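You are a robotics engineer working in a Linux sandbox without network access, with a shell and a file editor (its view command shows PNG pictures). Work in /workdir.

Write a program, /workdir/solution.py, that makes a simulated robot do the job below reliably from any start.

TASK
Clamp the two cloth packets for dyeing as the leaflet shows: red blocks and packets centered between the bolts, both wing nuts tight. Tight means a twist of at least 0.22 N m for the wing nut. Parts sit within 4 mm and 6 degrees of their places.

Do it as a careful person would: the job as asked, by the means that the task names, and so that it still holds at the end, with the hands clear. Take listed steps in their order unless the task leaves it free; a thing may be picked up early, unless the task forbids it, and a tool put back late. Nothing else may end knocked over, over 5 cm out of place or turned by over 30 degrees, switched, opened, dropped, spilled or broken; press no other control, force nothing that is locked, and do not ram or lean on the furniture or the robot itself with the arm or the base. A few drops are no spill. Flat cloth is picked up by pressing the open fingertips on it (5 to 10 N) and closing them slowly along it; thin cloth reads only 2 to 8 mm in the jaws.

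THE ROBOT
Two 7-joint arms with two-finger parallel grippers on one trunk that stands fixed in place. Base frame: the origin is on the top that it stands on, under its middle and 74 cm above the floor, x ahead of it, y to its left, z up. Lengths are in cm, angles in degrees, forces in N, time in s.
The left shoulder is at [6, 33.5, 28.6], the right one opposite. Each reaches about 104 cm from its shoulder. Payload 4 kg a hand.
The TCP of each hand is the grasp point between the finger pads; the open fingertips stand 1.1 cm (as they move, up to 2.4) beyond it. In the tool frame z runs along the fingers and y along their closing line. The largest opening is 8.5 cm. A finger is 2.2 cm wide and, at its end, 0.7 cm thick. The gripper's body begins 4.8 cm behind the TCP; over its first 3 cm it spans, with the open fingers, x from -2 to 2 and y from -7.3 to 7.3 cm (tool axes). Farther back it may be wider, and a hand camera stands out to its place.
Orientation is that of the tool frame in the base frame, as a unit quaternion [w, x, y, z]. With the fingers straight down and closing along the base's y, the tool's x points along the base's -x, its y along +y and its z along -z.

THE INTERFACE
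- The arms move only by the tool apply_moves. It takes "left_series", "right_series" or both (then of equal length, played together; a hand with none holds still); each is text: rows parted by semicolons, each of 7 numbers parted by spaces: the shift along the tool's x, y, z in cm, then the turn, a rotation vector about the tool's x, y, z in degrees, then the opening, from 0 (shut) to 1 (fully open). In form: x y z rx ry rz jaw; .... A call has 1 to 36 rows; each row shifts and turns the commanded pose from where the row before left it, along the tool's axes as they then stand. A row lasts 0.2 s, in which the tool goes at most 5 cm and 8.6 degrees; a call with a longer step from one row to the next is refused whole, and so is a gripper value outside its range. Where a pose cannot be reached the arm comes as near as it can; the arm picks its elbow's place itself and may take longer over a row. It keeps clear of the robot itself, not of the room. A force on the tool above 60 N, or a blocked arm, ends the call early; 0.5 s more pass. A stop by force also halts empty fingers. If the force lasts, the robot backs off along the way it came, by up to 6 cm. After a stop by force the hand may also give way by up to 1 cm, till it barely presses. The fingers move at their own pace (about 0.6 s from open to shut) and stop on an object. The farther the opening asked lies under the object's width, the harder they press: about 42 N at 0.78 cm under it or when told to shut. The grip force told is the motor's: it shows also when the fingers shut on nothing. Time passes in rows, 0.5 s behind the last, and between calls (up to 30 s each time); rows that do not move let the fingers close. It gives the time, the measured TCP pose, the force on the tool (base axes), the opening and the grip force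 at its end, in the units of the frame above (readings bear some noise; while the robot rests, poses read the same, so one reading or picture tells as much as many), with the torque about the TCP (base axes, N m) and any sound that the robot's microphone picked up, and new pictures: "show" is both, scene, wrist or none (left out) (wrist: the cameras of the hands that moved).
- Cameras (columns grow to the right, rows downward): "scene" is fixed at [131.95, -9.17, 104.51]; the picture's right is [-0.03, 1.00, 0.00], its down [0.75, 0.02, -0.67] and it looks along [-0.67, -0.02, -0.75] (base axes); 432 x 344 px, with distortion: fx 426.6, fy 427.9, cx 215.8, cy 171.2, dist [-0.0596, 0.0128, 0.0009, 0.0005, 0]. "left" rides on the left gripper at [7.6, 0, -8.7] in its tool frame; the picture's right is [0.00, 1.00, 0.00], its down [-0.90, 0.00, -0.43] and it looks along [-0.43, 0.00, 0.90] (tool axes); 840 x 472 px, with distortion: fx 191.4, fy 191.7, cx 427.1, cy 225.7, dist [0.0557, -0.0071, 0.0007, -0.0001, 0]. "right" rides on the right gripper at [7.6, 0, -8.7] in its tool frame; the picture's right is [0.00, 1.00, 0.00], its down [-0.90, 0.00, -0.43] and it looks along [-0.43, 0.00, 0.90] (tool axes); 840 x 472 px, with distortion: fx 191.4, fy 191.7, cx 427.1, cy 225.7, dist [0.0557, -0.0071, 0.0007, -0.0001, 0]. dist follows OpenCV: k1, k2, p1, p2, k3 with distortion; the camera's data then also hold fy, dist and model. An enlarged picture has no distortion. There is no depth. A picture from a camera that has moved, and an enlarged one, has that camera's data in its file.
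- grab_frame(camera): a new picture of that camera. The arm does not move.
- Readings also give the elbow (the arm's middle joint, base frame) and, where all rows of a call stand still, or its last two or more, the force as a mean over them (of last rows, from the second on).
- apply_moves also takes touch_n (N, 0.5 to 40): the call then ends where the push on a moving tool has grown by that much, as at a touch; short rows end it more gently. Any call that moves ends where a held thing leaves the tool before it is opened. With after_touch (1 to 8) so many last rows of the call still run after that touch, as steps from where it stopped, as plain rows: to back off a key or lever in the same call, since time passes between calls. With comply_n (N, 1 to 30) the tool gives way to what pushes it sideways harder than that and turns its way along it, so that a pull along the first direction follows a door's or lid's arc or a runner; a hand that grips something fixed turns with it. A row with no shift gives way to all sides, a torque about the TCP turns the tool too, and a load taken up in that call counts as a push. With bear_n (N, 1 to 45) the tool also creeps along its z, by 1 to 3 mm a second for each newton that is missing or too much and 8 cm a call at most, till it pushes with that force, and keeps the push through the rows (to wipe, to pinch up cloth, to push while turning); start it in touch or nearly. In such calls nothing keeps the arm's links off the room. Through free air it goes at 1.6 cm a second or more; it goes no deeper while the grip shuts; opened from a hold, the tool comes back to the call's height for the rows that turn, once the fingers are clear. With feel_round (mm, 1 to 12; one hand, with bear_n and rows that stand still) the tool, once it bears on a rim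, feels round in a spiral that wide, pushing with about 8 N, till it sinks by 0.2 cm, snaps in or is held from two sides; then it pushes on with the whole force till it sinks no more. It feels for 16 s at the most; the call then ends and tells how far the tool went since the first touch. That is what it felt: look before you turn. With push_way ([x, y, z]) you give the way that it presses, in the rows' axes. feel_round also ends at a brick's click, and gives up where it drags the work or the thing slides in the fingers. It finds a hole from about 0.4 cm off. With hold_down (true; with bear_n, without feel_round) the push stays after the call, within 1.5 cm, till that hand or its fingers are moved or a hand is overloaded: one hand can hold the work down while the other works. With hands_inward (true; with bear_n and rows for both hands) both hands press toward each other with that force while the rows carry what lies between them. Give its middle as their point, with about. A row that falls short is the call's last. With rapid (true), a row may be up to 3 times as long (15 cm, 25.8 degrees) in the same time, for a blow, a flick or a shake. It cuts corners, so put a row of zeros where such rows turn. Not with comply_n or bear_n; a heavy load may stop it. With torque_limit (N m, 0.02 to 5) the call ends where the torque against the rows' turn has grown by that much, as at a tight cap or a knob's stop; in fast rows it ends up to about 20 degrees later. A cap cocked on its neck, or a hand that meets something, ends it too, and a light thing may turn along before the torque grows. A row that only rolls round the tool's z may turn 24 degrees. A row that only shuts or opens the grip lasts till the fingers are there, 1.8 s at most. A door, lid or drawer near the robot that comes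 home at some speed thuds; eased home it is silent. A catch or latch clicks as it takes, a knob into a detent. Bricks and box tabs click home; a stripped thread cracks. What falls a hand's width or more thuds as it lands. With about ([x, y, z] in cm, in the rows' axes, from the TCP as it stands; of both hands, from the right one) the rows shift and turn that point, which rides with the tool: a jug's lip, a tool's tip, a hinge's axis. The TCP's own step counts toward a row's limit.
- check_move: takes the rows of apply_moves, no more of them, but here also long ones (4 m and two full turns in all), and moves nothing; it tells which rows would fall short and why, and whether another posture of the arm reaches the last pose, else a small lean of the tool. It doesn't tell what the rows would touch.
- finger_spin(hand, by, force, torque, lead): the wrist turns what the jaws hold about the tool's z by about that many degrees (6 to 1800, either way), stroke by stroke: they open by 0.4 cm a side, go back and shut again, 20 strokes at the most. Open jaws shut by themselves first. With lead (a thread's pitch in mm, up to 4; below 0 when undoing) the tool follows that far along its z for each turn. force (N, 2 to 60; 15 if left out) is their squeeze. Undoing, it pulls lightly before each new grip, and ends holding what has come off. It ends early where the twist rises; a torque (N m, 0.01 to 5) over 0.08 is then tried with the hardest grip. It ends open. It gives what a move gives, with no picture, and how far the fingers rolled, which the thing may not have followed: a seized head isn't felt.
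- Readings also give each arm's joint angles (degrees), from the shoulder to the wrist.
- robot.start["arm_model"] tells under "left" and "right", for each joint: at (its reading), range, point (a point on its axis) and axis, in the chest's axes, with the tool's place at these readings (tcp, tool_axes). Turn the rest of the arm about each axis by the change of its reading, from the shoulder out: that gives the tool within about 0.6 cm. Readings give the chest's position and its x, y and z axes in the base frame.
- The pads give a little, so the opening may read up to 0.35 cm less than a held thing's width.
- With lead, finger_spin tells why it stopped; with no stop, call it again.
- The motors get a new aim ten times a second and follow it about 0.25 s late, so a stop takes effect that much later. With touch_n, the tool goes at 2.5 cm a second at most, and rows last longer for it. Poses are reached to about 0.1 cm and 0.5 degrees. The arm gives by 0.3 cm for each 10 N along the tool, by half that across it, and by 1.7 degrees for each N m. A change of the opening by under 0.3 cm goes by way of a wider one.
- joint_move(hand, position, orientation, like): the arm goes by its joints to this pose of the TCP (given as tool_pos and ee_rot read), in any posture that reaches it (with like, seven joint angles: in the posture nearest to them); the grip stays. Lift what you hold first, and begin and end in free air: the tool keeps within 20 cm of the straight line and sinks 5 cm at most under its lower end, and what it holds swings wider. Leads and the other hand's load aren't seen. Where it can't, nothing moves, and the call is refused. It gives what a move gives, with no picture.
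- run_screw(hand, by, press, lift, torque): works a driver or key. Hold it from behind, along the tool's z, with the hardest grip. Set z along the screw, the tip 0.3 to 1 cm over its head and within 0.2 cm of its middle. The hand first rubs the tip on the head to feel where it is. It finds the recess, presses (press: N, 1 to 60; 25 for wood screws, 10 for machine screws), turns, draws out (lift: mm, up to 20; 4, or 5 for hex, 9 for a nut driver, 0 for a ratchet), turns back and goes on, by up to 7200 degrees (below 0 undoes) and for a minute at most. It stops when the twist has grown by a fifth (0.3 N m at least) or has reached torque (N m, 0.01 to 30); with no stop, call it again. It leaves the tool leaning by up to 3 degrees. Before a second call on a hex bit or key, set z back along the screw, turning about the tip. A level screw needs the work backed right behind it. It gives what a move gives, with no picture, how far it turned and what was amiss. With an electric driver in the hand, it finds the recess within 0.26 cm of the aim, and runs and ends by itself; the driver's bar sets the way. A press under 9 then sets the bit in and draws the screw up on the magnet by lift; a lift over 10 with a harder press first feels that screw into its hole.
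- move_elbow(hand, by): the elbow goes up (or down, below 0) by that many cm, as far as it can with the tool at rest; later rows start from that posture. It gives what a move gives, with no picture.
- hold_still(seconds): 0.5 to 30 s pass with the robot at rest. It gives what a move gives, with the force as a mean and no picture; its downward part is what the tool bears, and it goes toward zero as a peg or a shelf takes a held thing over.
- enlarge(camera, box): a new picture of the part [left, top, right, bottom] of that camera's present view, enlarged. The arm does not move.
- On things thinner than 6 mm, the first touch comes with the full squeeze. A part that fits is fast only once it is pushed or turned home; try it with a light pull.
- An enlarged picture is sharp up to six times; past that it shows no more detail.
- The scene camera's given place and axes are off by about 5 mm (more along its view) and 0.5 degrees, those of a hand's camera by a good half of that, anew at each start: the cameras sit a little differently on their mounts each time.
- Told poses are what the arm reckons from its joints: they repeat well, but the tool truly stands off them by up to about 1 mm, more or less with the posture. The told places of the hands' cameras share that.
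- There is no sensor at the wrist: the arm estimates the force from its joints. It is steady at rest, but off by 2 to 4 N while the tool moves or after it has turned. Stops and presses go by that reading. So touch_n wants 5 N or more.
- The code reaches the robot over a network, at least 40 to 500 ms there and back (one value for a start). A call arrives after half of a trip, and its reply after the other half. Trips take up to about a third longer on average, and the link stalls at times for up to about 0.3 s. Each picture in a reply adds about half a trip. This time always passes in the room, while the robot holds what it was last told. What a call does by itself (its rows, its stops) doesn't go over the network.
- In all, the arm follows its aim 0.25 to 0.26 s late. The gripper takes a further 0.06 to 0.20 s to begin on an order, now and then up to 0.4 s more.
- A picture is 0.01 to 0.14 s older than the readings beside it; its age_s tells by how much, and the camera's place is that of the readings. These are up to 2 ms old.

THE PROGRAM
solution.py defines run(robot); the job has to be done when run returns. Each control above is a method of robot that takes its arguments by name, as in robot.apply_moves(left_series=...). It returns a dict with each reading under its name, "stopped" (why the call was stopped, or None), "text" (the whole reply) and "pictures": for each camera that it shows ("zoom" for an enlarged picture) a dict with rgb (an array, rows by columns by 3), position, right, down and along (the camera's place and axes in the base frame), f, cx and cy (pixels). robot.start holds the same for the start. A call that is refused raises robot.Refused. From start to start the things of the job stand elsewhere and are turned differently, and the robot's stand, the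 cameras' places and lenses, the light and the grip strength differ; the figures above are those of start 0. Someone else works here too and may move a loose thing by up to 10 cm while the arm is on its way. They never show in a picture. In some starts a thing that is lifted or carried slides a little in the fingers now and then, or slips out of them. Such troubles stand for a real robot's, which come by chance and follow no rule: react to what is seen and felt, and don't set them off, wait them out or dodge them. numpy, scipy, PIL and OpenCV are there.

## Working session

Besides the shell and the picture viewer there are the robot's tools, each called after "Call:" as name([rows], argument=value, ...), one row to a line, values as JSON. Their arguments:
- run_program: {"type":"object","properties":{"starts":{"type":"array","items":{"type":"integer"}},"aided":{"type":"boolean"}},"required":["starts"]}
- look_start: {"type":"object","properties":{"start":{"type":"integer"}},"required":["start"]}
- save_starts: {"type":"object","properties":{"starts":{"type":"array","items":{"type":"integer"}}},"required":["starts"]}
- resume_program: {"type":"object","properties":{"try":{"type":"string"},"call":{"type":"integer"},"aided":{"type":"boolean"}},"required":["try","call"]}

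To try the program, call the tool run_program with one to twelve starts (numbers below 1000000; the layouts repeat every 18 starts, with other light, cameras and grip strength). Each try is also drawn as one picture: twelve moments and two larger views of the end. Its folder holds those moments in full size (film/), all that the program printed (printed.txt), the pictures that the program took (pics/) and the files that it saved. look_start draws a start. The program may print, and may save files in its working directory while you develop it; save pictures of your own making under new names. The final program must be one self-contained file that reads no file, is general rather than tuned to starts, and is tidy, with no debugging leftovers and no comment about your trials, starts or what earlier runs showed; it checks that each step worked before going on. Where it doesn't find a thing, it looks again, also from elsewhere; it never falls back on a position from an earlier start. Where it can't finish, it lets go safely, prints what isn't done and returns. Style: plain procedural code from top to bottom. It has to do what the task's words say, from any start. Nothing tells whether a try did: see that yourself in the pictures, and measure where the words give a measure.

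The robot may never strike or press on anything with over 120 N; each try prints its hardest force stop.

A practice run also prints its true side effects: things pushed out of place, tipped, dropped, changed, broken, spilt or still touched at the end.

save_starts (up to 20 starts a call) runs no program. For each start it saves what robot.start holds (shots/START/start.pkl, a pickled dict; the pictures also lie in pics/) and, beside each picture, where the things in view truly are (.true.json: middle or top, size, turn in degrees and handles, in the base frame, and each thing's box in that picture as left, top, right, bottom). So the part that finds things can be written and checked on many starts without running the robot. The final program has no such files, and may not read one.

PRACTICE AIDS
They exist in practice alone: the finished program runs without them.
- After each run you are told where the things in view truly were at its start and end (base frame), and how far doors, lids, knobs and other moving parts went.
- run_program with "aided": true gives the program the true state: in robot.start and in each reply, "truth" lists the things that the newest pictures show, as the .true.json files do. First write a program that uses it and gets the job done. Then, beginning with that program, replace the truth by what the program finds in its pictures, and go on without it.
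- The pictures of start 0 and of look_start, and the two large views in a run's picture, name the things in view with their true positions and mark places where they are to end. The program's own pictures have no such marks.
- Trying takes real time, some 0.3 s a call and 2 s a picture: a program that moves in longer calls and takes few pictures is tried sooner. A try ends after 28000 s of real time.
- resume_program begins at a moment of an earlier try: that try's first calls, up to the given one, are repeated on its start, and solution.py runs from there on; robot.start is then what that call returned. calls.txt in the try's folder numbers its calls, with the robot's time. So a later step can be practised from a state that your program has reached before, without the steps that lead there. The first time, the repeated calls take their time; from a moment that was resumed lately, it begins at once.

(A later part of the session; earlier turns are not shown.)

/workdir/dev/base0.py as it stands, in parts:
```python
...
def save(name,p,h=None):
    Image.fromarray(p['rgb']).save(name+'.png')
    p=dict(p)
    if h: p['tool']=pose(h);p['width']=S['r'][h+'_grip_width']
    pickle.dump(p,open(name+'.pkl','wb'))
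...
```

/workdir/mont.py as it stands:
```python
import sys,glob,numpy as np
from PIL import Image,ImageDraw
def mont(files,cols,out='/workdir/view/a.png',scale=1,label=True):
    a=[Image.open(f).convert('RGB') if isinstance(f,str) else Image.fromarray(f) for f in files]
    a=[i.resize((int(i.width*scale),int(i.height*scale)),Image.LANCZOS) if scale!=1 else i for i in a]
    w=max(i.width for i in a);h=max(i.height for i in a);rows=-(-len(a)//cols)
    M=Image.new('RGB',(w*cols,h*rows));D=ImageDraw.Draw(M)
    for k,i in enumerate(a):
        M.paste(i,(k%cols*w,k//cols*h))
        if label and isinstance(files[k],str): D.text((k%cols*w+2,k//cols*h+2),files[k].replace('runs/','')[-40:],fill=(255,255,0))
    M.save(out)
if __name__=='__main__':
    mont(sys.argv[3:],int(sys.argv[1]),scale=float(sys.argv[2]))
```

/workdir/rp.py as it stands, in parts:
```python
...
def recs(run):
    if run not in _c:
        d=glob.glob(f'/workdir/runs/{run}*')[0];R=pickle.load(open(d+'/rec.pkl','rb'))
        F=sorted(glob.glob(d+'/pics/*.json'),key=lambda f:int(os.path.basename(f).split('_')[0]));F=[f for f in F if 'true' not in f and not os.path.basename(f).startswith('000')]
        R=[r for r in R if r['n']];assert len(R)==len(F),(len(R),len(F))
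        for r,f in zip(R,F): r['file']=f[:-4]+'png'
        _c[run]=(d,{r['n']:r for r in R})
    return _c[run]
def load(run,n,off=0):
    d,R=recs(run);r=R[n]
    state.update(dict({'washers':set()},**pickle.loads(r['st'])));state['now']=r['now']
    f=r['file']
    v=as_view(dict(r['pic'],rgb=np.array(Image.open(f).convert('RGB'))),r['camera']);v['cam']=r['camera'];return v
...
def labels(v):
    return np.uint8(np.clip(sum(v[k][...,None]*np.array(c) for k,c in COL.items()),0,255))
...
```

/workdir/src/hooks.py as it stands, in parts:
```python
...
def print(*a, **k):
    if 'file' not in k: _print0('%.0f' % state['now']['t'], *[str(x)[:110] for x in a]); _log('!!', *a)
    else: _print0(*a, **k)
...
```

Call:
run_program(starts=[602,620,638,656,603], aided=true)

```text
start 602: the program ran to its end; ended at 294 s after 128 calls; force stops 0; side effects: none; picture: runs/047_start602/film.png
truly, at the start (base frame, cm): resist block middle [64.5, -22.2, 1.8], turned -144.0 degrees; cloth packet middle [46.5, -28.0, 1.9], turned 93.0 degrees; cloth packet middle [55.0, -28.0, 1.9], turned 86.0 degrees; resist block middle [64.0, -32.5, 1.8], turned 90.0 degrees; clamp bar middle [72.6, 3.7, 1.7], turned -91.0 degrees; steel washer middle [63.5, 15.0, 2.0], turned 90.0 degrees; steel washer middle [55.5, 15.0, 2.0], turned 90.0 degrees; wing nut middle [63.4, 21.1, 2.2], turned 61.0 degrees; wing nut middle [55.5, 23.0, 2.2], turned 130.0 degrees; clamp base middle [51.5, -5.0, 6.4], turned 90.0 degrees; clamp leaflet middle [23.3, -2.9, 13.3], turned 83.0 degrees; project board middle [55.5, -5.0, 1.0], turned 90.0 degrees
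truly, at the end (base frame, cm): resist block middle [64.5, -22.2, 1.8], turned -144.0 degrees; cloth packet middle [46.5, -28.0, 1.9], turned 93.0 degrees; cloth packet middle [55.0, -28.0, 1.9], turned 86.0 degrees; resist block middle [64.0, -32.5, 1.8], turned 90.0 degrees; clamp bar middle [75.2, 0.6, 0.8], turned -89.0 degrees; steel washer middle [63.5, 15.0, 2.0], turned 90.0 degrees; steel washer middle [55.5, 15.0, 2.0], turned 90.0 degrees; wing nut middle [63.4, 21.1, 2.2], turned 61.0 degrees; wing nut middle [55.5, 23.0, 2.2], turned 130.0 degrees; yellow t-shirt middle [37.7, 52.1, 3.2], its own corners (two of the hem, then the upper outer ends) [[45.6, 52.5, 0.1], [38.4, 51.7, 0.1], [32.8, 61.9, 0.1], [43.2, 44.4, 0.1]], the middle of its top edge [29.3, 54.3, 0.5], 20% lying open
93 Trying again: the bar is no longer where it was
138 Trying again: the bar is no longer where it was
243 Trying again: the fingers did not close well on the bar
286 Gave up: no bar is to be found. Not done: bar, washer, washer, nut, nut, tightening the nuts.

start 620: the program ran to its end; ended at 325 s after 152 calls; force stops 0; side effects: none; picture: runs/047_start620/film.png
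truly, at the start (base frame, cm): resist block middle [64.5, -22.2, 1.8], turned -144.0 degrees; cloth packet middle [46.5, -28.0, 1.9], turned 93.0 degrees; cloth packet middle [55.0, -28.0, 1.9], turned 86.0 degrees; resist block middle [64.0, -32.5, 1.8], turned 90.0 degrees; clamp bar middle [72.6, 3.7, 1.7], turned -91.0 degrees; steel washer middle [63.5, 15.0, 2.0], turned 90.0 degrees; steel washer middle [55.5, 15.0, 2.0], turned 90.0 degrees; wing nut middle [63.4, 21.1, 2.2], turned 61.0 degrees; wing nut middle [55.5, 23.0, 2.2], turned 130.0 degrees; clamp leaflet middle [23.3, -2.9, 13.3], turned 83.0 degrees; clamp base middle [51.5, -5.0, 6.4], turned 90.0 degrees; project board middle [55.5, -5.0, 1.0], turned 90.0 degrees; yellow t-shirt middle [37.7, 52.1, 3.2], its own corners (two of the hem, then the upper outer ends) [[45.6, 52.6, 0.1], [38.4, 51.7, 0.1], [32.7, 61.9, 0.1], [43.2, 44.4, 0.1]], the middle of its top edge [29.3, 54.3, 0.5], 20% lying open
truly, at the end (base frame, cm): resist block middle [64.5, -22.2, 1.8], turned -144.0 degrees; cloth packet middle [46.5, -28.0, 1.9], turned 93.0 degrees; cloth packet middle [55.0, -28.0, 1.9], turned 86.0 degrees; resist block middle [64.0, -32.5, 1.8], turned 90.0 degrees; clamp bar middle [67.5, -5.0, 1.9], turned -90.0 degrees; steel washer middle [63.5, 15.0, 2.0], turned 90.0 degrees; steel washer middle [55.5, 15.0, 2.0], turned 90.0 degrees; wing nut middle [63.4, 21.1, 2.2], turned 61.0 degrees; wing nut middle [55.5, 23.0, 2.2], turned 130.0 degrees; yellow t-shirt middle [37.7, 52.1, 3.2], its own corners (two of the hem, then the upper outer ends) [[45.6, 52.6, 0.1], [38.4, 51.7, 0.1], [32.7, 61.9, 0.1], [43.2, 44.4, 0.1]], the middle of its top edge [29.3, 54.3, 0.5], 20% lying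 open
90 Trying again: the bar is no longer where it was
137 Trying again: the bar is no longer where it was
DRAWN ([73.0, 0.7, 1.5], 24) [-0.6, 1.2, -1.7]
210 Trying again: the bar lay aslant on the edge of the mat
DRAWN ([70.0, 0.7, 1.9], 0) [-0.3, -0.2, 0.2]
265 Trying again: the bar lay aslant on the edge of the mat
HELD w 4.0 ([70.0, -2.3, 5.7], 0)
307 Gave up: ok. Not done: bar, washer, washer, nut, nut, tightening the nuts.

start 638: the program ran to its end; ended at 217 s after 101 calls; force stops 0; side effects: none; picture: runs/047_start638/film.png
truly, at the start (base frame, cm): resist block middle [64.5, -22.2, 1.8], turned -144.0 degrees; cloth packet middle [46.5, -28.0, 1.9], turned 93.0 degrees; cloth packet middle [55.0, -28.0, 1.9], turned 86.0 degrees; resist block middle [64.0, -32.5, 1.8], turned 90.0 degrees; clamp bar middle [72.6, 3.7, 1.7], turned -91.0 degrees; steel washer middle [63.5, 15.0, 2.0], turned 90.0 degrees; steel washer middle [55.5, 15.0, 2.0], turned 90.0 degrees; wing nut middle [63.4, 21.1, 2.2], turned 61.0 degrees; wing nut middle [55.5, 23.0, 2.2], turned 130.0 degrees; clamp base middle [51.5, -5.0, 6.4], turned 90.0 degrees; clamp leaflet middle [23.3, -2.9, 13.3], turned 83.0 degrees; project board middle [55.5, -5.0, 1.0], turned 90.0 degrees
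truly, at the end (base frame, cm): resist block middle [64.5, -22.2, 1.8], turned -144.0 degrees; cloth packet middle [46.5, -28.0, 1.9], turned 93.0 degrees; cloth packet middle [55.0, -28.0, 1.9], turned 86.0 degrees; resist block middle [64.0, -32.5, 1.8], turned 90.0 degrees; clamp bar middle [49.0, 19.6, 1.9], turned -89.0 degrees; steel washer middle [63.5, 15.0, 2.0], turned 90.0 degrees; steel washer middle [55.5, 15.0, 2.0], turned 90.0 degrees; wing nut middle [63.4, 21.1, 2.2], turned 61.0 degrees; wing nut middle [55.5, 23.0, 2.2], turned 130.0 degrees; yellow t-shirt middle [37.7, 52.1, 3.2], its own corners (two of the hem, then the upper outer ends) [[45.6, 52.6, 0.1], [38.4, 51.7, 0.1], [32.7, 61.9, 0.1], [43.2, 44.4, 0.1]], the middle of its top edge [29.3, 54.3, 0.5], 20% lying open
67 Trying again: the bar is no longer where it was
DRAWN ([71.6, 3.7, 1.9], 0) [-0.6, 1.7, 0.1]
126 Trying again: the bar lay aslant on the edge of the mat
HELD w 4.0 ([49.1, 19.5, 5.7], 0)
199 Gave up: ok. Not done: bar, washer, washer, nut, nut, tightening the nuts.

start 656: the program ran to its end; ended at 141 s after 67 calls; force stops 0; side effects: none; picture: runs/047_start656/film.png
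truly, at the start (base frame, cm): resist block middle [64.5, -22.2, 1.8], turned -144.0 degrees; cloth packet middle [46.5, -28.0, 1.9], turned 93.0 degrees; cloth packet middle [55.0, -28.0, 1.9], turned 86.0 degrees; resist block middle [64.0, -32.5, 1.8], turned 90.0 degrees; clamp bar middle [72.6, 3.7, 1.7], turned -91.0 degrees; steel washer middle [63.5, 15.0, 2.0], turned 90.0 degrees; steel washer middle [55.5, 15.0, 2.0], turned 90.0 degrees; wing nut middle [63.4, 21.1, 2.2], turned 61.0 degrees; wing nut middle [55.5, 23.0, 2.2], turned 130.0 degrees; clamp base middle [51.5, -5.0, 6.4], turned 90.0 degrees; clamp leaflet middle [23.3, -2.9, 13.3], turned 83.0 degrees; project board middle [55.5, -5.0, 1.0], turned 90.0 degrees
truly, at the end (base frame, cm): resist block middle [64.5, -22.2, 1.8], turned -144.0 degrees; cloth packet middle [46.5, -28.0, 1.9], turned 93.0 degrees; cloth packet middle [55.0, -28.0, 1.9], turned 86.0 degrees; resist block middle [64.0, -32.5, 1.8], turned 90.0 degrees; clamp bar middle [62.6, -4.4, 1.9], turned -83.0 degrees; steel washer middle [63.5, 15.0, 2.0], turned 90.0 degrees; steel washer middle [55.5, 15.0, 2.0], turned 90.0 degrees; wing nut middle [63.4, 21.1, 2.2], turned 61.0 degrees; wing nut middle [55.5, 23.0, 2.2], turned 130.0 degrees; yellow t-shirt middle [37.7, 52.1, 3.2], its own corners (two of the hem, then the upper outer ends) [[45.6, 52.6, 0.1], [38.4, 51.7, 0.1], [32.7, 61.9, 0.1], [43.2, 44.4, 0.1]], the middle of its top edge [29.3, 54.3, 0.5], 20% lying open
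DRAWN ([69.9, 3.6, 1.9], 0) [0.0, -1.4, 0.2]
102 Trying again: the bar lay aslant on the edge of the mat
HELD w 4.0 ([69.9, 3.6, 5.8], 0)
123 Gave up: ok. Not done: bar, washer, washer, nut, nut, tightening the nuts.

start 603: the program ran to its end; ended at 144 s after 78 calls; force stops 0; side effects: none; picture: runs/047_start603/film.png
truly, at the start (base frame, cm): resist block middle [41.1, -20.6, 1.8], turned 45.0 degrees; cloth packet middle [27.2, -10.3, 1.9], turned 48.0 degrees; cloth packet middle [33.2, -16.3, 1.9], turned 41.0 degrees; resist block middle [36.4, -25.8, 1.8], turned 45.0 degrees; clamp bar middle [77.9, 8.6, 1.9], turned -133.0 degrees; steel washer middle [69.7, 8.1, 2.0], turned 45.0 degrees; steel washer middle [64.0, 13.8, 2.0], turned 45.0 degrees; wing nut middle [75.3, 13.8, 2.2], turned 65.0 degrees; wing nut middle [68.9, 17.7, 2.2], turned -154.0 degrees; clamp base middle [47.0, 2.5, 6.4], turned 45.0 degrees; project board middle [49.9, -0.4, 1.0], turned 45.0 degrees; clamp leaflet middle [24.1, 14.6, 13.3], turned 47.0 degrees
truly, at the end (base frame, cm): resist block middle [41.1, -20.6, 1.8], turned 45.0 degrees; cloth packet middle [27.2, -10.3, 1.9], turned 48.0 degrees; cloth packet middle [33.2, -16.3, 1.9], turned 41.0 degrees; resist block middle [36.4, -25.8, 1.8], turned 45.0 degrees; clamp bar middle [62.5, 25.4, 1.9], turned -133.0 degrees; steel washer middle [69.7, 8.1, 2.0], turned 45.0 degrees; steel washer middle [64.0, 13.8, 2.0], turned 45.0 degrees; wing nut middle [75.3, 13.8, 2.2], turned 65.0 degrees; wing nut middle [68.9, 17.7, 2.2], turned -154.0 degrees; yellow t-shirt middle [77.6, 52.6, 3.2], its own corners (two of the hem, then the upper outer ends) [[83.5, 47.3, 0.1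], [77.8, 51.8, 0.1], [81.1, 63.0, 0.1], [76.1, 43.3, 0.1]], the middle of its top edge [73.3, 60.1, 0.5], 20% lying open; yarn cake middle [51.3, 76.0, 3.0], turned 18.0 degrees
110 Trying again: the fingers met something beside the bar
HELD w 4.0 ([66.8, 30.2, 5.7], 0)
130 Gave up: ok. Not done: bar, washer, washer, nut, nut, tightening the nuts.
```

```bash
cd /workdir && for s in 602 620 638 603; do echo "=== $s"; awk '/== install \(4/,0' runs/047_start$s/log.txt | grep "measure\|!!\|push_clear\|plan_grasp\|touch_n\|free_place\|fit " | cut -c1-175 | head -44; done
```

```text
=== 602
  86.0       fit wood share 0.71
  86.0 measure (view35 bar [72.66 3.59 1.10|h90.0 t0.0]) -> [72.70 3.68 1.10|h89.1 t0.0] TRUE [72.6, 3.7, 1.7] y-91.0 t27 z0.0 c0.0
  86.0       fit wood share 0.68
  86.0 measure_height (view35 bar [72.70 3.68 1.10|h89.1 t0.0]) -> [72.71 3.45 1.79|h89.2 t0.0]  c0.0
  88.8 plan_grasp (left bar [72.71 3.45 1.79|h89.2 t0.0] view35) -> (D[72.75 6.45 3.38|h-90.8 t0.0] 6.00)  c0.1
  93.1       fit wood share 0.54
  93.1 measure (view39 bar [72.71 3.45 1.79|h89.2 t0.0]) -> [72.81 2.63 1.79|h88.8 t0.0] TRUE [72.6, 3.7, 1.7] y-91.0 t27 z0.0 c0.0
  93.1 !! Trying again: the bar is no longer where it was
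 131.4       fit wood share 0.79
 131.4 measure (view56 bar [72.41 3.59 1.10|h90.0 t0.0]) -> [72.69 3.66 1.10|h89.3 t0.0] TRUE [72.6, 3.7, 1.7] y-91.0 t27 z0.0 c0.0
 131.4       fit wood share 0.72
 131.4 measure_height (view56 bar [72.69 3.66 1.10|h89.3 t0.0]) -> [72.69 3.46 1.79|h89.2 t0.0]  c0.0
 134.1 plan_grasp (left bar [72.69 3.46 1.79|h89.2 t0.0] view56) -> (D[72.74 6.46 3.38|h-90.8 t0.0] 6.00)  c0.1
 138.4       fit wood share 0.60
 138.4 measure (view60 bar [72.69 3.46 1.79|h89.2 t0.0]) -> [72.78 2.64 1.79|h88.8 t0.0] TRUE [72.6, 3.7, 1.7] y-91.0 t27 z0.0 c0.0
 138.4 !! Trying again: the bar is no longer where it was
 178.1       fit wood share 0.78
 178.1 measure (view77 bar [72.41 3.59 1.10|h90.0 t0.0]) -> [72.68 3.65 1.10|h89.3 t0.0] TRUE [72.6, 3.7, 1.7] y-91.0 t27 z0.0 c0.0
 178.1       fit wood share 0.74
 178.1 measure_height (view77 bar [72.68 3.65 1.10|h89.3 t0.0]) -> [72.68 3.47 1.73|h89.2 t0.0]  c0.0
 187.0    #81 l 8 {'touch_n': 8} D[72.88 15.49 4.53|h-90.6 t0.1] w 1.6 F [0.2, 0.3, 0.5] Tz -0.04 J 6 71 -31 38 30 76 65  
 189.3    #82 l 8 {'touch_n': 15} D[72.84 11.75 4.52|h-90.6 t0.1] w 1.6 F [-1.2, -0.9, 0.9] Tz 0.14 J 11 73 -30 33 30 78 64  
 190.8 push_clear (left bar [72.68 3.47 1.73|h89.2 t0.0]) -> [72.64 0.47 1.73|h89.2 t0.0]  c0.1
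 229.0       fit wood share 0.46
 229.0 measure (view100 bar [73.41 0.34 0.00|h90.0 t0.0]) -> [73.70 0.36 0.00|h91.0 t0.0] TRUE [73.6, 0.5, 1.4] y-89.0 t18 z0.0 c0.1
 229.0       fit wood share 0.85
 229.0 measure_height (view100 bar [73.70 0.36 0.00|h91.0 t0.0]) -> [73.61 0.29 1.49|h91.0 t0.0]  c0.0
 232.0 plan_grasp (right bar [73.61 0.29 1.49|h91.0 t0.0] view100) -> (D[73.37 0.28 3.56|h91.0 t8.0] 6.00)  c0.1
 236.3       fit wood share 0.53
 236.3 measure (view104 bar [73.61 0.29 1.49|h91.0 t0.0]) -> [73.53 0.45 1.49|h91.3 t0.0] TRUE [73.6, 0.5, 1.4] y-89.0 t18 z0.0 c0.0
 240.9    #106 r 9 {'touch_n': 8} D[73.26 0.22 3.53|h91.3 t7.9] w 6.0 F [0.5, 0.2, 0.4] Tz 0.11 J 22 76 -33 27 37 74 54  
 242.8 !! Trying again: the fingers did not close well on the bar
 286.0 !! Gave up: no bar is to be found. Not done: bar, washer, washer, nut, nut, tightening the nuts.
=== 620
  83.1       fit wood share 0.70
  83.1 measure (view35 bar [72.33 3.69 1.10|h90.0 t0.0]) -> [72.61 3.71 1.10|h89.1 t0.0] TRUE [72.6, 3.7, 1.7] y-91.0 t27 z0.0 c0.0
  83.1       fit wood share 0.69
  83.1 measure_height (view35 bar [72.61 3.71 1.10|h89.1 t0.0]) -> [72.63 3.82 1.61|h89.1 t0.0]  c0.0
  85.8 plan_grasp (left bar [72.63 3.82 1.61|h89.1 t0.0] view35) -> (D[72.68 6.82 3.38|h-90.9 t0.0] 6.00)  c0.1
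  90.0       fit wood share 0.56
  90.0 measure (view39 bar [72.63 3.82 1.61|h89.1 t0.0]) -> [72.70 2.94 1.61|h88.7 t0.0] TRUE [72.6, 3.7, 1.7] y-91.0 t27 z0.0 c0.0
  90.0 !! Trying again: the bar is no longer where it was
 128.9       fit wood share 0.70
 128.9 measure (view56 bar [72.58 3.69 1.10|h90.0 t0.0]) -> [72.63 3.64 1.10|h89.2 t0.0] TRUE [72.6, 3.7, 1.7] y-91.0 t27 z0.0 c0.0
 128.9       fit wood share 0.70
 128.9 measure_height (view56 bar [72.63 3.64 1.10|h89.2 t0.0]) -> [72.64 3.56 1.76|h89.1 t0.0]  c0.0
 132.3 plan_grasp (left bar [72.64 3.56 1.76|h89.1 t0.0] view56) -> (D[72.69 6.56 3.38|h-90.9 t0.0] 6.00)  c0.1
 136.6       fit wood share 0.57
 136.6 measure (view60 bar [72.64 3.56 1.76|h89.1 t0.0]) -> [72.73 2.59 1.76|h88.8 t0.0] TRUE [72.6, 3.7, 1.7] y-91.0 t27 z0.0 c0.0
 136.6 !! Trying again: the bar is no longer where it was
 174.0       fit wood share 0.75
 174.0 measure (view77 bar [72.58 3.69 1.10|h90.0 t0.0]) -> [72.62 3.72 1.10|h89.1 t0.0] TRUE [72.6, 3.7, 1.7] y-91.0 t27 z0.0 c0.0
 174.0       fit wood share 0.70
 174.0 measure_height (view77 bar [72.62 3.72 1.10|h89.1 t0.0]) -> [72.62 3.72 1.10|h89.1 t0.0]  c0.0
 182.8    #81 l 8 {'touch_n': 8} D[72.84 15.68 3.88|h-90.6 t0.2] w 1.6 F [0.8, 0.3, 0.5] Tz 0.29 J 6 71 -32 39 31 75 65  
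 185.1    #82 l 8 {'touch_n': 15} D[72.74 11.99 3.86|h-90.6 t0.0] w 1.6 F [0.0, 1.0, -0.6] Tz -0.18 J 10 73 -32 34 31 78 63  
 186.7 push_clear (left bar [72.62 3.72 1.10|h89.1 t0.0]) -> [72.57 0.72 1.10|h89.1 t0.0]  c0.2
 190.8       fit wood share 0.89
 190.8 measure (view85 bar [73.07 0.72 1.10|h90.0 t0.0]) -> [73.35 0.65 1.10|h89.9 t0.0] TRUE [73.3, 0.7, 1.5] y-90.0 t21 z0.0 c0.0
 190.8       fit wood share 0.81
 190.8 measure_height (view85 bar [73.35 0.65 1.10|h89.9 t0.0]) -> [73.35 0.65 1.10|h89.9 t0.0]  c0.0
 193.5 plan_grasp (left bar [73.35 0.65 1.10|h89.9 t0.0] view85) -> (D[73.23 0.83 3.55|h-90.3 t7.2] 6.00)  c0.1
 199.7       fit wood share 0.86
 199.7 measure (view90 bar [73.35 0.65 1.10|h89.9 t0.0]) -> [73.33 0.80 1.10|h89.8 t0.0] TRUE [73.3, 0.7, 1.5] y-90.0 t21 z0.0 c0.0
 202.5    #91 l 9 {'touch_n': 8} D[73.24 0.83 3.45|h-90.1 t7.2] w 6.05 F [-0.4, -0.6, 1.6] Tz 0.21 J 20 75 -22 26 18 74 61  
 207.8    #94 l 9 {'touch_n': 15} D[70.40 0.88 4.10|h-90.2 t8.1] w 5.25 F [9.4, 0.5, 6.6] Tz -0.27 J 18 68 -22 43 19 64 57  
 209.5 !! Trying again: the bar lay aslant on the edge of the mat
 247.3       fit wood share 0.71
 247.3 measure (view112 bar [73.08 0.69 1.10|h90.0 t0.0]) -> [73.02 0.69 1.10|h90.0 t0.0] TRUE [73.0, 0.7, 1.5] y-90.0 t24 z0.0 c0.0
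 247.3       fit wood share 0.70
 247.3 measure_height (view112 bar [73.02 0.69 1.10|h90.0 t0.0]) -> [73.02 0.69 1.10|h90.0 t0.0]  c0.0
 249.9 plan_grasp (left bar [73.02 0.69 1.10|h90.0 t0.0] view112) -> (D[73.02 1.06 3.50|h-90.0 t12.0] 6.00)  c0.1
 254.4       fit wood share 0.78
 254.4 measure (view116 bar [73.02 0.69 1.10|h90.0 t0.0]) -> [73.18 0.63 1.10|h89.5 t0.0] TRUE [73.0, 0.7, 1.5] y-90.0 t24 z0.0 c0.0
 258.0    #118 l 9 {'touch_n': 8} D[72.97 1.13 3.48|h-90.0 t11.9] w 6.05 F [0.2, -0.8, 0.8] Tz 0.13 J 16 77 -27 24 16 76 65  
 263.1    #121 l 9 {'touch_n': 15} D[69.46 1.14 3.56|h-90.0 t11.9] w 5.06 F [-0.3, -0.1, 0.8] Tz 0.03 J 14 70 -27 42 16 66 61  
 264.6 !! Trying again: the bar lay aslant on the edge of the mat
 271.4       fit wood share 1.00
=== 638
  58.8       fit wood share 0.61
  58.8 measure (view25 bar [72.41 3.67 1.10|h90.0 t0.0]) -> [72.64 3.67 1.10|h89.5 t0.0] TRUE [72.6, 3.7, 1.7] y-91.0 t27 z0.0 c0.0
  58.8       fit wood share 0.64
  58.8 measure_height (view25 bar [72.64 3.67 1.10|h89.5 t0.0]) -> [72.65 3.50 1.70|h89.5 t0.0]  c0.1
  62.6 plan_grasp (left bar [72.65 3.50 1.70|h89.5 t0.0] view25) -> (D[72.68 6.50 3.38|h-90.5 t0.0] 6.00)  c0.1
  67.2       fit wood share 0.54
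  67.2 measure (view29 bar [72.65 3.50 1.70|h89.5 t0.0]) -> [72.76 2.65 1.70|h89.1 t0.0] TRUE [72.6, 3.7, 1.7] y-91.0 t27 z0.0 c0.0
  67.2 !! Trying again: the bar is no longer where it was
 107.9       fit wood share 0.69
 107.9 measure (view46 bar [72.41 3.67 1.10|h90.0 t0.0]) -> [72.62 3.65 1.10|h89.5 t0.0] TRUE [72.6, 3.7, 1.7] y-91.0 t27 z0.0 c0.0
 107.9       fit wood share 0.68
 107.9 measure_height (view46 bar [72.62 3.65 1.10|h89.5 t0.0]) -> [72.62 3.65 1.10|h89.5 t0.0]  c0.0
 110.9 plan_grasp (left bar [72.62 3.65 1.10|h89.5 t0.0] view46) -> (D[72.64 6.65 3.38|h-90.5 t0.0] 6.00)  c0.1
 115.5       fit wood share 0.59
 115.5 measure (view50 bar [72.62 3.65 1.10|h89.5 t0.0]) -> [72.65 3.64 1.10|h89.3 t0.0] TRUE [72.6, 3.7, 1.7] y-91.0 t27 z0.0 c0.0
 118.6    #51 l 9 {'touch_n': 8} D[72.68 6.62 3.33|h-90.5 t0.1] w 6.04 F [0.2, 0.8, 1.3] Tz 0.2 J 16 78 -33 23 33 83 62  
 124.3    #54 l 9 {'touch_n': 15} D[69.95 6.71 4.62|h-90.3 t2.0] w 5.16 F [6.2, 0.4, 10.1] Tz -0.2 J 12 70 -35 42 35 73 54  
 126.2 !! Trying again: the bar lay aslant on the edge of the mat
 133.4       fit wood share 0.94
 133.4 measure (view59 bar [71.91 3.67 1.10|h90.0 t0.0]) -> [71.64 3.63 1.10|h90.3 t0.0] TRUE [71.6, 3.7, 1.9] y-90.0 t0 z1.1 c0.0
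 133.4       fit wood share 0.97
 133.4 measure_height (view59 bar [71.64 3.63 1.10|h90.3 t0.0]) -> [71.64 3.63 1.10|h90.3 t0.0]  c0.0
 143.0    #63 l 8 {'touch_n': 8} D[71.53 15.70 3.88|h-89.7 t0.2] w 1.56 F [0.0, 0.1, 3.6] Tz 0.07 J 6 68 -28 44 27 72 64  
 145.4    #64 l 8 {'touch_n': 15} D[71.57 12.06 3.88|h-89.7 t0.2] w 1.56 F [1.4, 2.0, -0.8] Tz -0.18 J 10 70 -27 40 27 74 62  
 147.1 push_clear (left bar [71.64 3.63 1.10|h90.3 t0.0]) -> [71.66 0.63 1.10|h90.3 t0.0]  c0.2
 151.3       fit wood share 0.66
 151.3 measure (view67 bar [71.91 0.63 1.10|h90.0 t0.0]) -> [71.72 0.72 1.10|h90.7 t0.0] TRUE [71.6, 0.7, 1.9] y-90.0 t0 z1.1 c0.0
 151.3       fit wood share 0.68
 151.3 measure_height (view67 bar [71.72 0.72 1.10|h90.7 t0.0]) -> [71.72 0.72 1.10|h90.7 t0.0]  c0.0
 154.2 plan_grasp (left bar [71.72 0.72 1.10|h90.7 t0.0] view67) -> (D[71.72 0.90 3.45|h-89.3 t6.0] 6.00)  c0.1
 158.9       fit wood share 0.69
 158.9 measure (view71 bar [71.72 0.72 1.10|h90.7 t0.0]) -> [71.65 0.63 1.10|h90.6 t0.0] TRUE [71.6, 0.7, 1.9] y-90.0 t0 z1.1 c0.0
 162.0    #72 l 9 {'touch_n': 8} D[71.71 1.00 3.46|h-89.3 t5.8] w 6.0 F [0.7, -1.3, 0.9] Tz -0.03 J 18 78 -36 22 30 80 59  
 164.9    #74 l 3 {'touch_n': 10} D[71.68 0.98 4.36|h-89.3 t5.8] w 4.0 F [0.0, 0.3, -3.6] Tz -0.03 J 18 78 -36 22 30 81 59  
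 167.6 free_place (left) -> [49.03 19.47 1.10|h-89.4 t0.0]  c0.2
 177.1    #80 l 19 {'touch_n': 6} D[49.07 19.77 3.47|h-89.3 t5.7] w 4.0 F [0.1, 0.4, 1.7] Tz -0.17 J -10 47 -36 106 34 37 45 stopped in row 19 (left hand): the force on the to
 184.0       fit wood share 1.00
 184.0 measure (view84 bar [49.03 19.47 1.10|h90.0 t0.0]) -> [49.10 19.46 1.10|h90.9 t0.0] TRUE [49.0, 19.5, 1.9] y-89.0 t0 z1.1 c0.0
 184.0       fit wood share 1.00
 184.0 measure_height (view84 bar [49.10 19.46 1.10|h90.9 t0.0]) -> [49.10 19.46 1.10|h90.9 t0.0]  c0.0
 187.3 plan_grasp (left bar [49.10 19.46 1.10|h90.9 t0.0] view84) -> (D[49.10 19.46 3.38|h-89.1 t0.0] 6.00)  c0.1
 191.7       fit wood share 0.91
 191.7 measure (view88 bar [49.10 19.46 1.10|h90.9 t0.0]) -> [49.07 19.47 1.10|h90.8 t0.0] TRUE [49.0, 19.5, 1.9] y-89.0 t0 z1.1 c0.0
 194.8    #89 l 9 {'touch_n': 8} D[49.02 19.49 3.38|h-88.9 t0.2] w 6.0 F [-0.4, 0.2, 0.1] Tz 0.17 J -6 47 -36 104 41 42 36  
=== 603
  69.3       fit wood share 1.00
  69.3 measure (view35 bar [77.97 8.63 1.10|h45.0 t0.0]) -> [77.85 8.56 1.10|h46.9 t0.0] TRUE [77.9, 8.6, 1.9] y-133.0 t0 z1.1 c0.0
  69.3       fit wood share 1.00
  69.3 measure_height (view35 bar [77.85 8.56 1.10|h46.9 t0.0]) -> [77.85 8.56 1.10|h46.9 t0.0]  c0.0
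  72.5 plan_grasp (left bar [77.85 8.56 1.10|h46.9 t0.0] view35) -> (D[77.52 8.38 3.60|h47.4 t12.6] 6.00)  c0.1
  77.1       fit wood share 1.00
  77.1 measure (view39 bar [77.85 8.56 1.10|h46.9 t0.0]) -> [77.84 8.60 1.10|h47.0 t0.0] TRUE [77.9, 8.6, 1.9] y-133.0 t0 z1.1 c0.0
  79.8    #40 l 9 {'touch_n': 8} D[77.49 8.38 3.56|h47.4 t12.8] w 6.03 F [-0.4, 2.2, 0.7] Tz 0.21 J 26 74 16 28 -6 70 -68  
  82.8    #42 l 3 {'touch_n': 10} D[77.56 8.44 4.50|h47.4 t12.8] w 4.03 F [0.0, 0.8, -3.4] Tz -0.27 J 26 73 16 28 -6 71 -68  
  85.5 free_place (left) -> [60.43 25.49 1.10|h46.6 t0.0]  c0.2
  93.5    #48 l 19 {'touch_n': 6} D[60.17 25.20 3.80|h46.6 t12.0] w 4.03 F [-1.6, -0.1, -0.2] Tz 0.03 J 24 47 16 93 -2 36 -58 stopped in row 19 (left hand): the force on the t
 100.2       fit wood share 1.00
 100.2 measure (view52 bar [60.43 25.49 1.10|h45.0 t0.0]) -> [60.46 25.51 1.10|h46.7 t0.0] TRUE [60.5, 25.5, 1.9] y-133.0 t0 z1.1 c0.0
 100.2       fit wood share 1.00
 100.2 measure_height (view52 bar [60.46 25.51 1.10|h46.7 t0.0]) -> [60.46 25.51 1.10|h46.7 t0.0]  c0.0
 103.0 plan_grasp (left bar [60.46 25.51 1.10|h46.7 t0.0] view52) -> (D[60.46 25.51 3.38|h46.7 t0.0] 6.00)  c0.1
 107.1       fit wood share 1.00
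 107.1 measure (view56 bar [60.46 25.51 1.10|h46.7 t0.0]) -> [60.83 25.78 1.10|h46.7 t0.0] TRUE [61.1, 25.9, 1.9] y-133.0 t0 z1.1 c0.0
 109.6    #57 l 9 {'touch_n': 8} D[60.51 25.56 4.58|h46.5 t0.1] w 6.03 F [1.6, -1.0, 0.1] Tz 0.07 J 13 49 10 83 -10 49 -46 stopped in row 8 (left hand): the force on the tool 
 109.6 !! Trying again: the fingers met something beside the bar
 115.5       fit wood share 1.00
 115.5 measure (view61 bar [66.72 30.13 1.10|h45.0 t0.0]) -> [66.78 30.14 1.10|h46.9 t0.0] TRUE [66.9, 30.2, 1.9] y-133.0 t0 z1.1 c0.0
 115.5       fit wood share 1.00
 115.5 measure_height (view61 bar [66.78 30.14 1.10|h46.9 t0.0]) -> [66.78 30.14 1.10|h46.9 t0.0]  c0.0
 118.6 plan_grasp (left bar [66.78 30.14 1.10|h46.9 t0.0] view61) -> (D[66.78 30.14 3.38|h46.9 t0.0] 6.00)  c0.1
 122.8       fit wood share 1.00
 122.8 measure (view65 bar [66.78 30.14 1.10|h46.9 t0.0]) -> [66.85 30.15 1.10|h46.8 t0.0] TRUE [66.9, 30.2, 1.9] y-133.0 t0 z1.1 c0.0
 125.4    #66 l 9 {'touch_n': 8} D[66.78 30.14 3.28|h46.9 t0.1] w 6.03 F [0.4, 2.3, -1.0] Tz 0.07 J 8 56 10 69 -10 56 -43  
 128.7    #68 l 3 {'touch_n': 10} D[66.69 30.14 4.29|h46.9 t0.0] w 4.0 F [-0.7, -0.6, -3.7] Tz -0.16 J 8 55 10 69 -10 57 -43  
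 129.7 !! Gave up: ok. Not done: bar, washer, washer, nut, nut, tightening the nuts.
 131.1 free_place (left) -> [62.44 25.47 1.10|h46.9 t0.0]  c0.2
 137.9    #74 l 19 {'touch_n': 6} D[62.40 25.38 3.39|h46.9 t0.1] w 4.0 F [-0.6, 2.0, -1.1] Tz 0.04 J 13 52 10 79 -10 50 -47 stopped in row 19 (left hand): the force on the too
```

```bash
cd /workdir && awk '/did not close well/,0' runs/047_start602/log.txt | grep "spot\|measure" | cut -c1-170; python3 - <<'E'
import sys; sys.path.insert(0,'/workdir')
from rp import *
d,R=recs('047_start602'); ks=[k for k in sorted(R) if k>107]; print(ks)
ims=[]
for k in ks[2:4]:
    v=load('047_start602',k); ims.append(np.hstack([np.uint8(v['rgb']),labels(v)]))
Image.fromarray(np.vstack(ims)).save('view/a.png')
E
```

```text
 246.3 spot (view110 bar [55.91 -4.66 1.10|h90.0 t0.0] 52) -> ()  c1.7
 246.3 spot (view111 bar [55.91 -4.66 1.10|h90.0 t0.0] 52) -> ()  c1.3
 253.8 spot (view113 bar [55.91 -4.66 1.10|h90.0 t0.0] 52) -> ([74.41 0.09 1.10|h90.0 t0.0])  c1.6
 262.8 spot (view116 bar [55.91 -4.66 1.10|h90.0 t0.0] 52) -> ()  c1.5
 270.6 spot (view119 bar [55.91 -4.66 1.10|h90.0 t0.0] 52) -> ()  c1.2
 275.0 spot (view121 bar [55.91 -4.66 1.10|h90.0 t0.0] 52) -> ()  c1.2
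 281.1 spot (view123 bar [55.91 -4.66 1.10|h90.0 t0.0] 52) -> ()  c1.3
 286.0 spot (view125 bar [74.41 0.09 1.10|h90.0 t0.0] 4) -> ()  c0.2
[110, 111, 113, 116, 119, 121, 123, 125]
```

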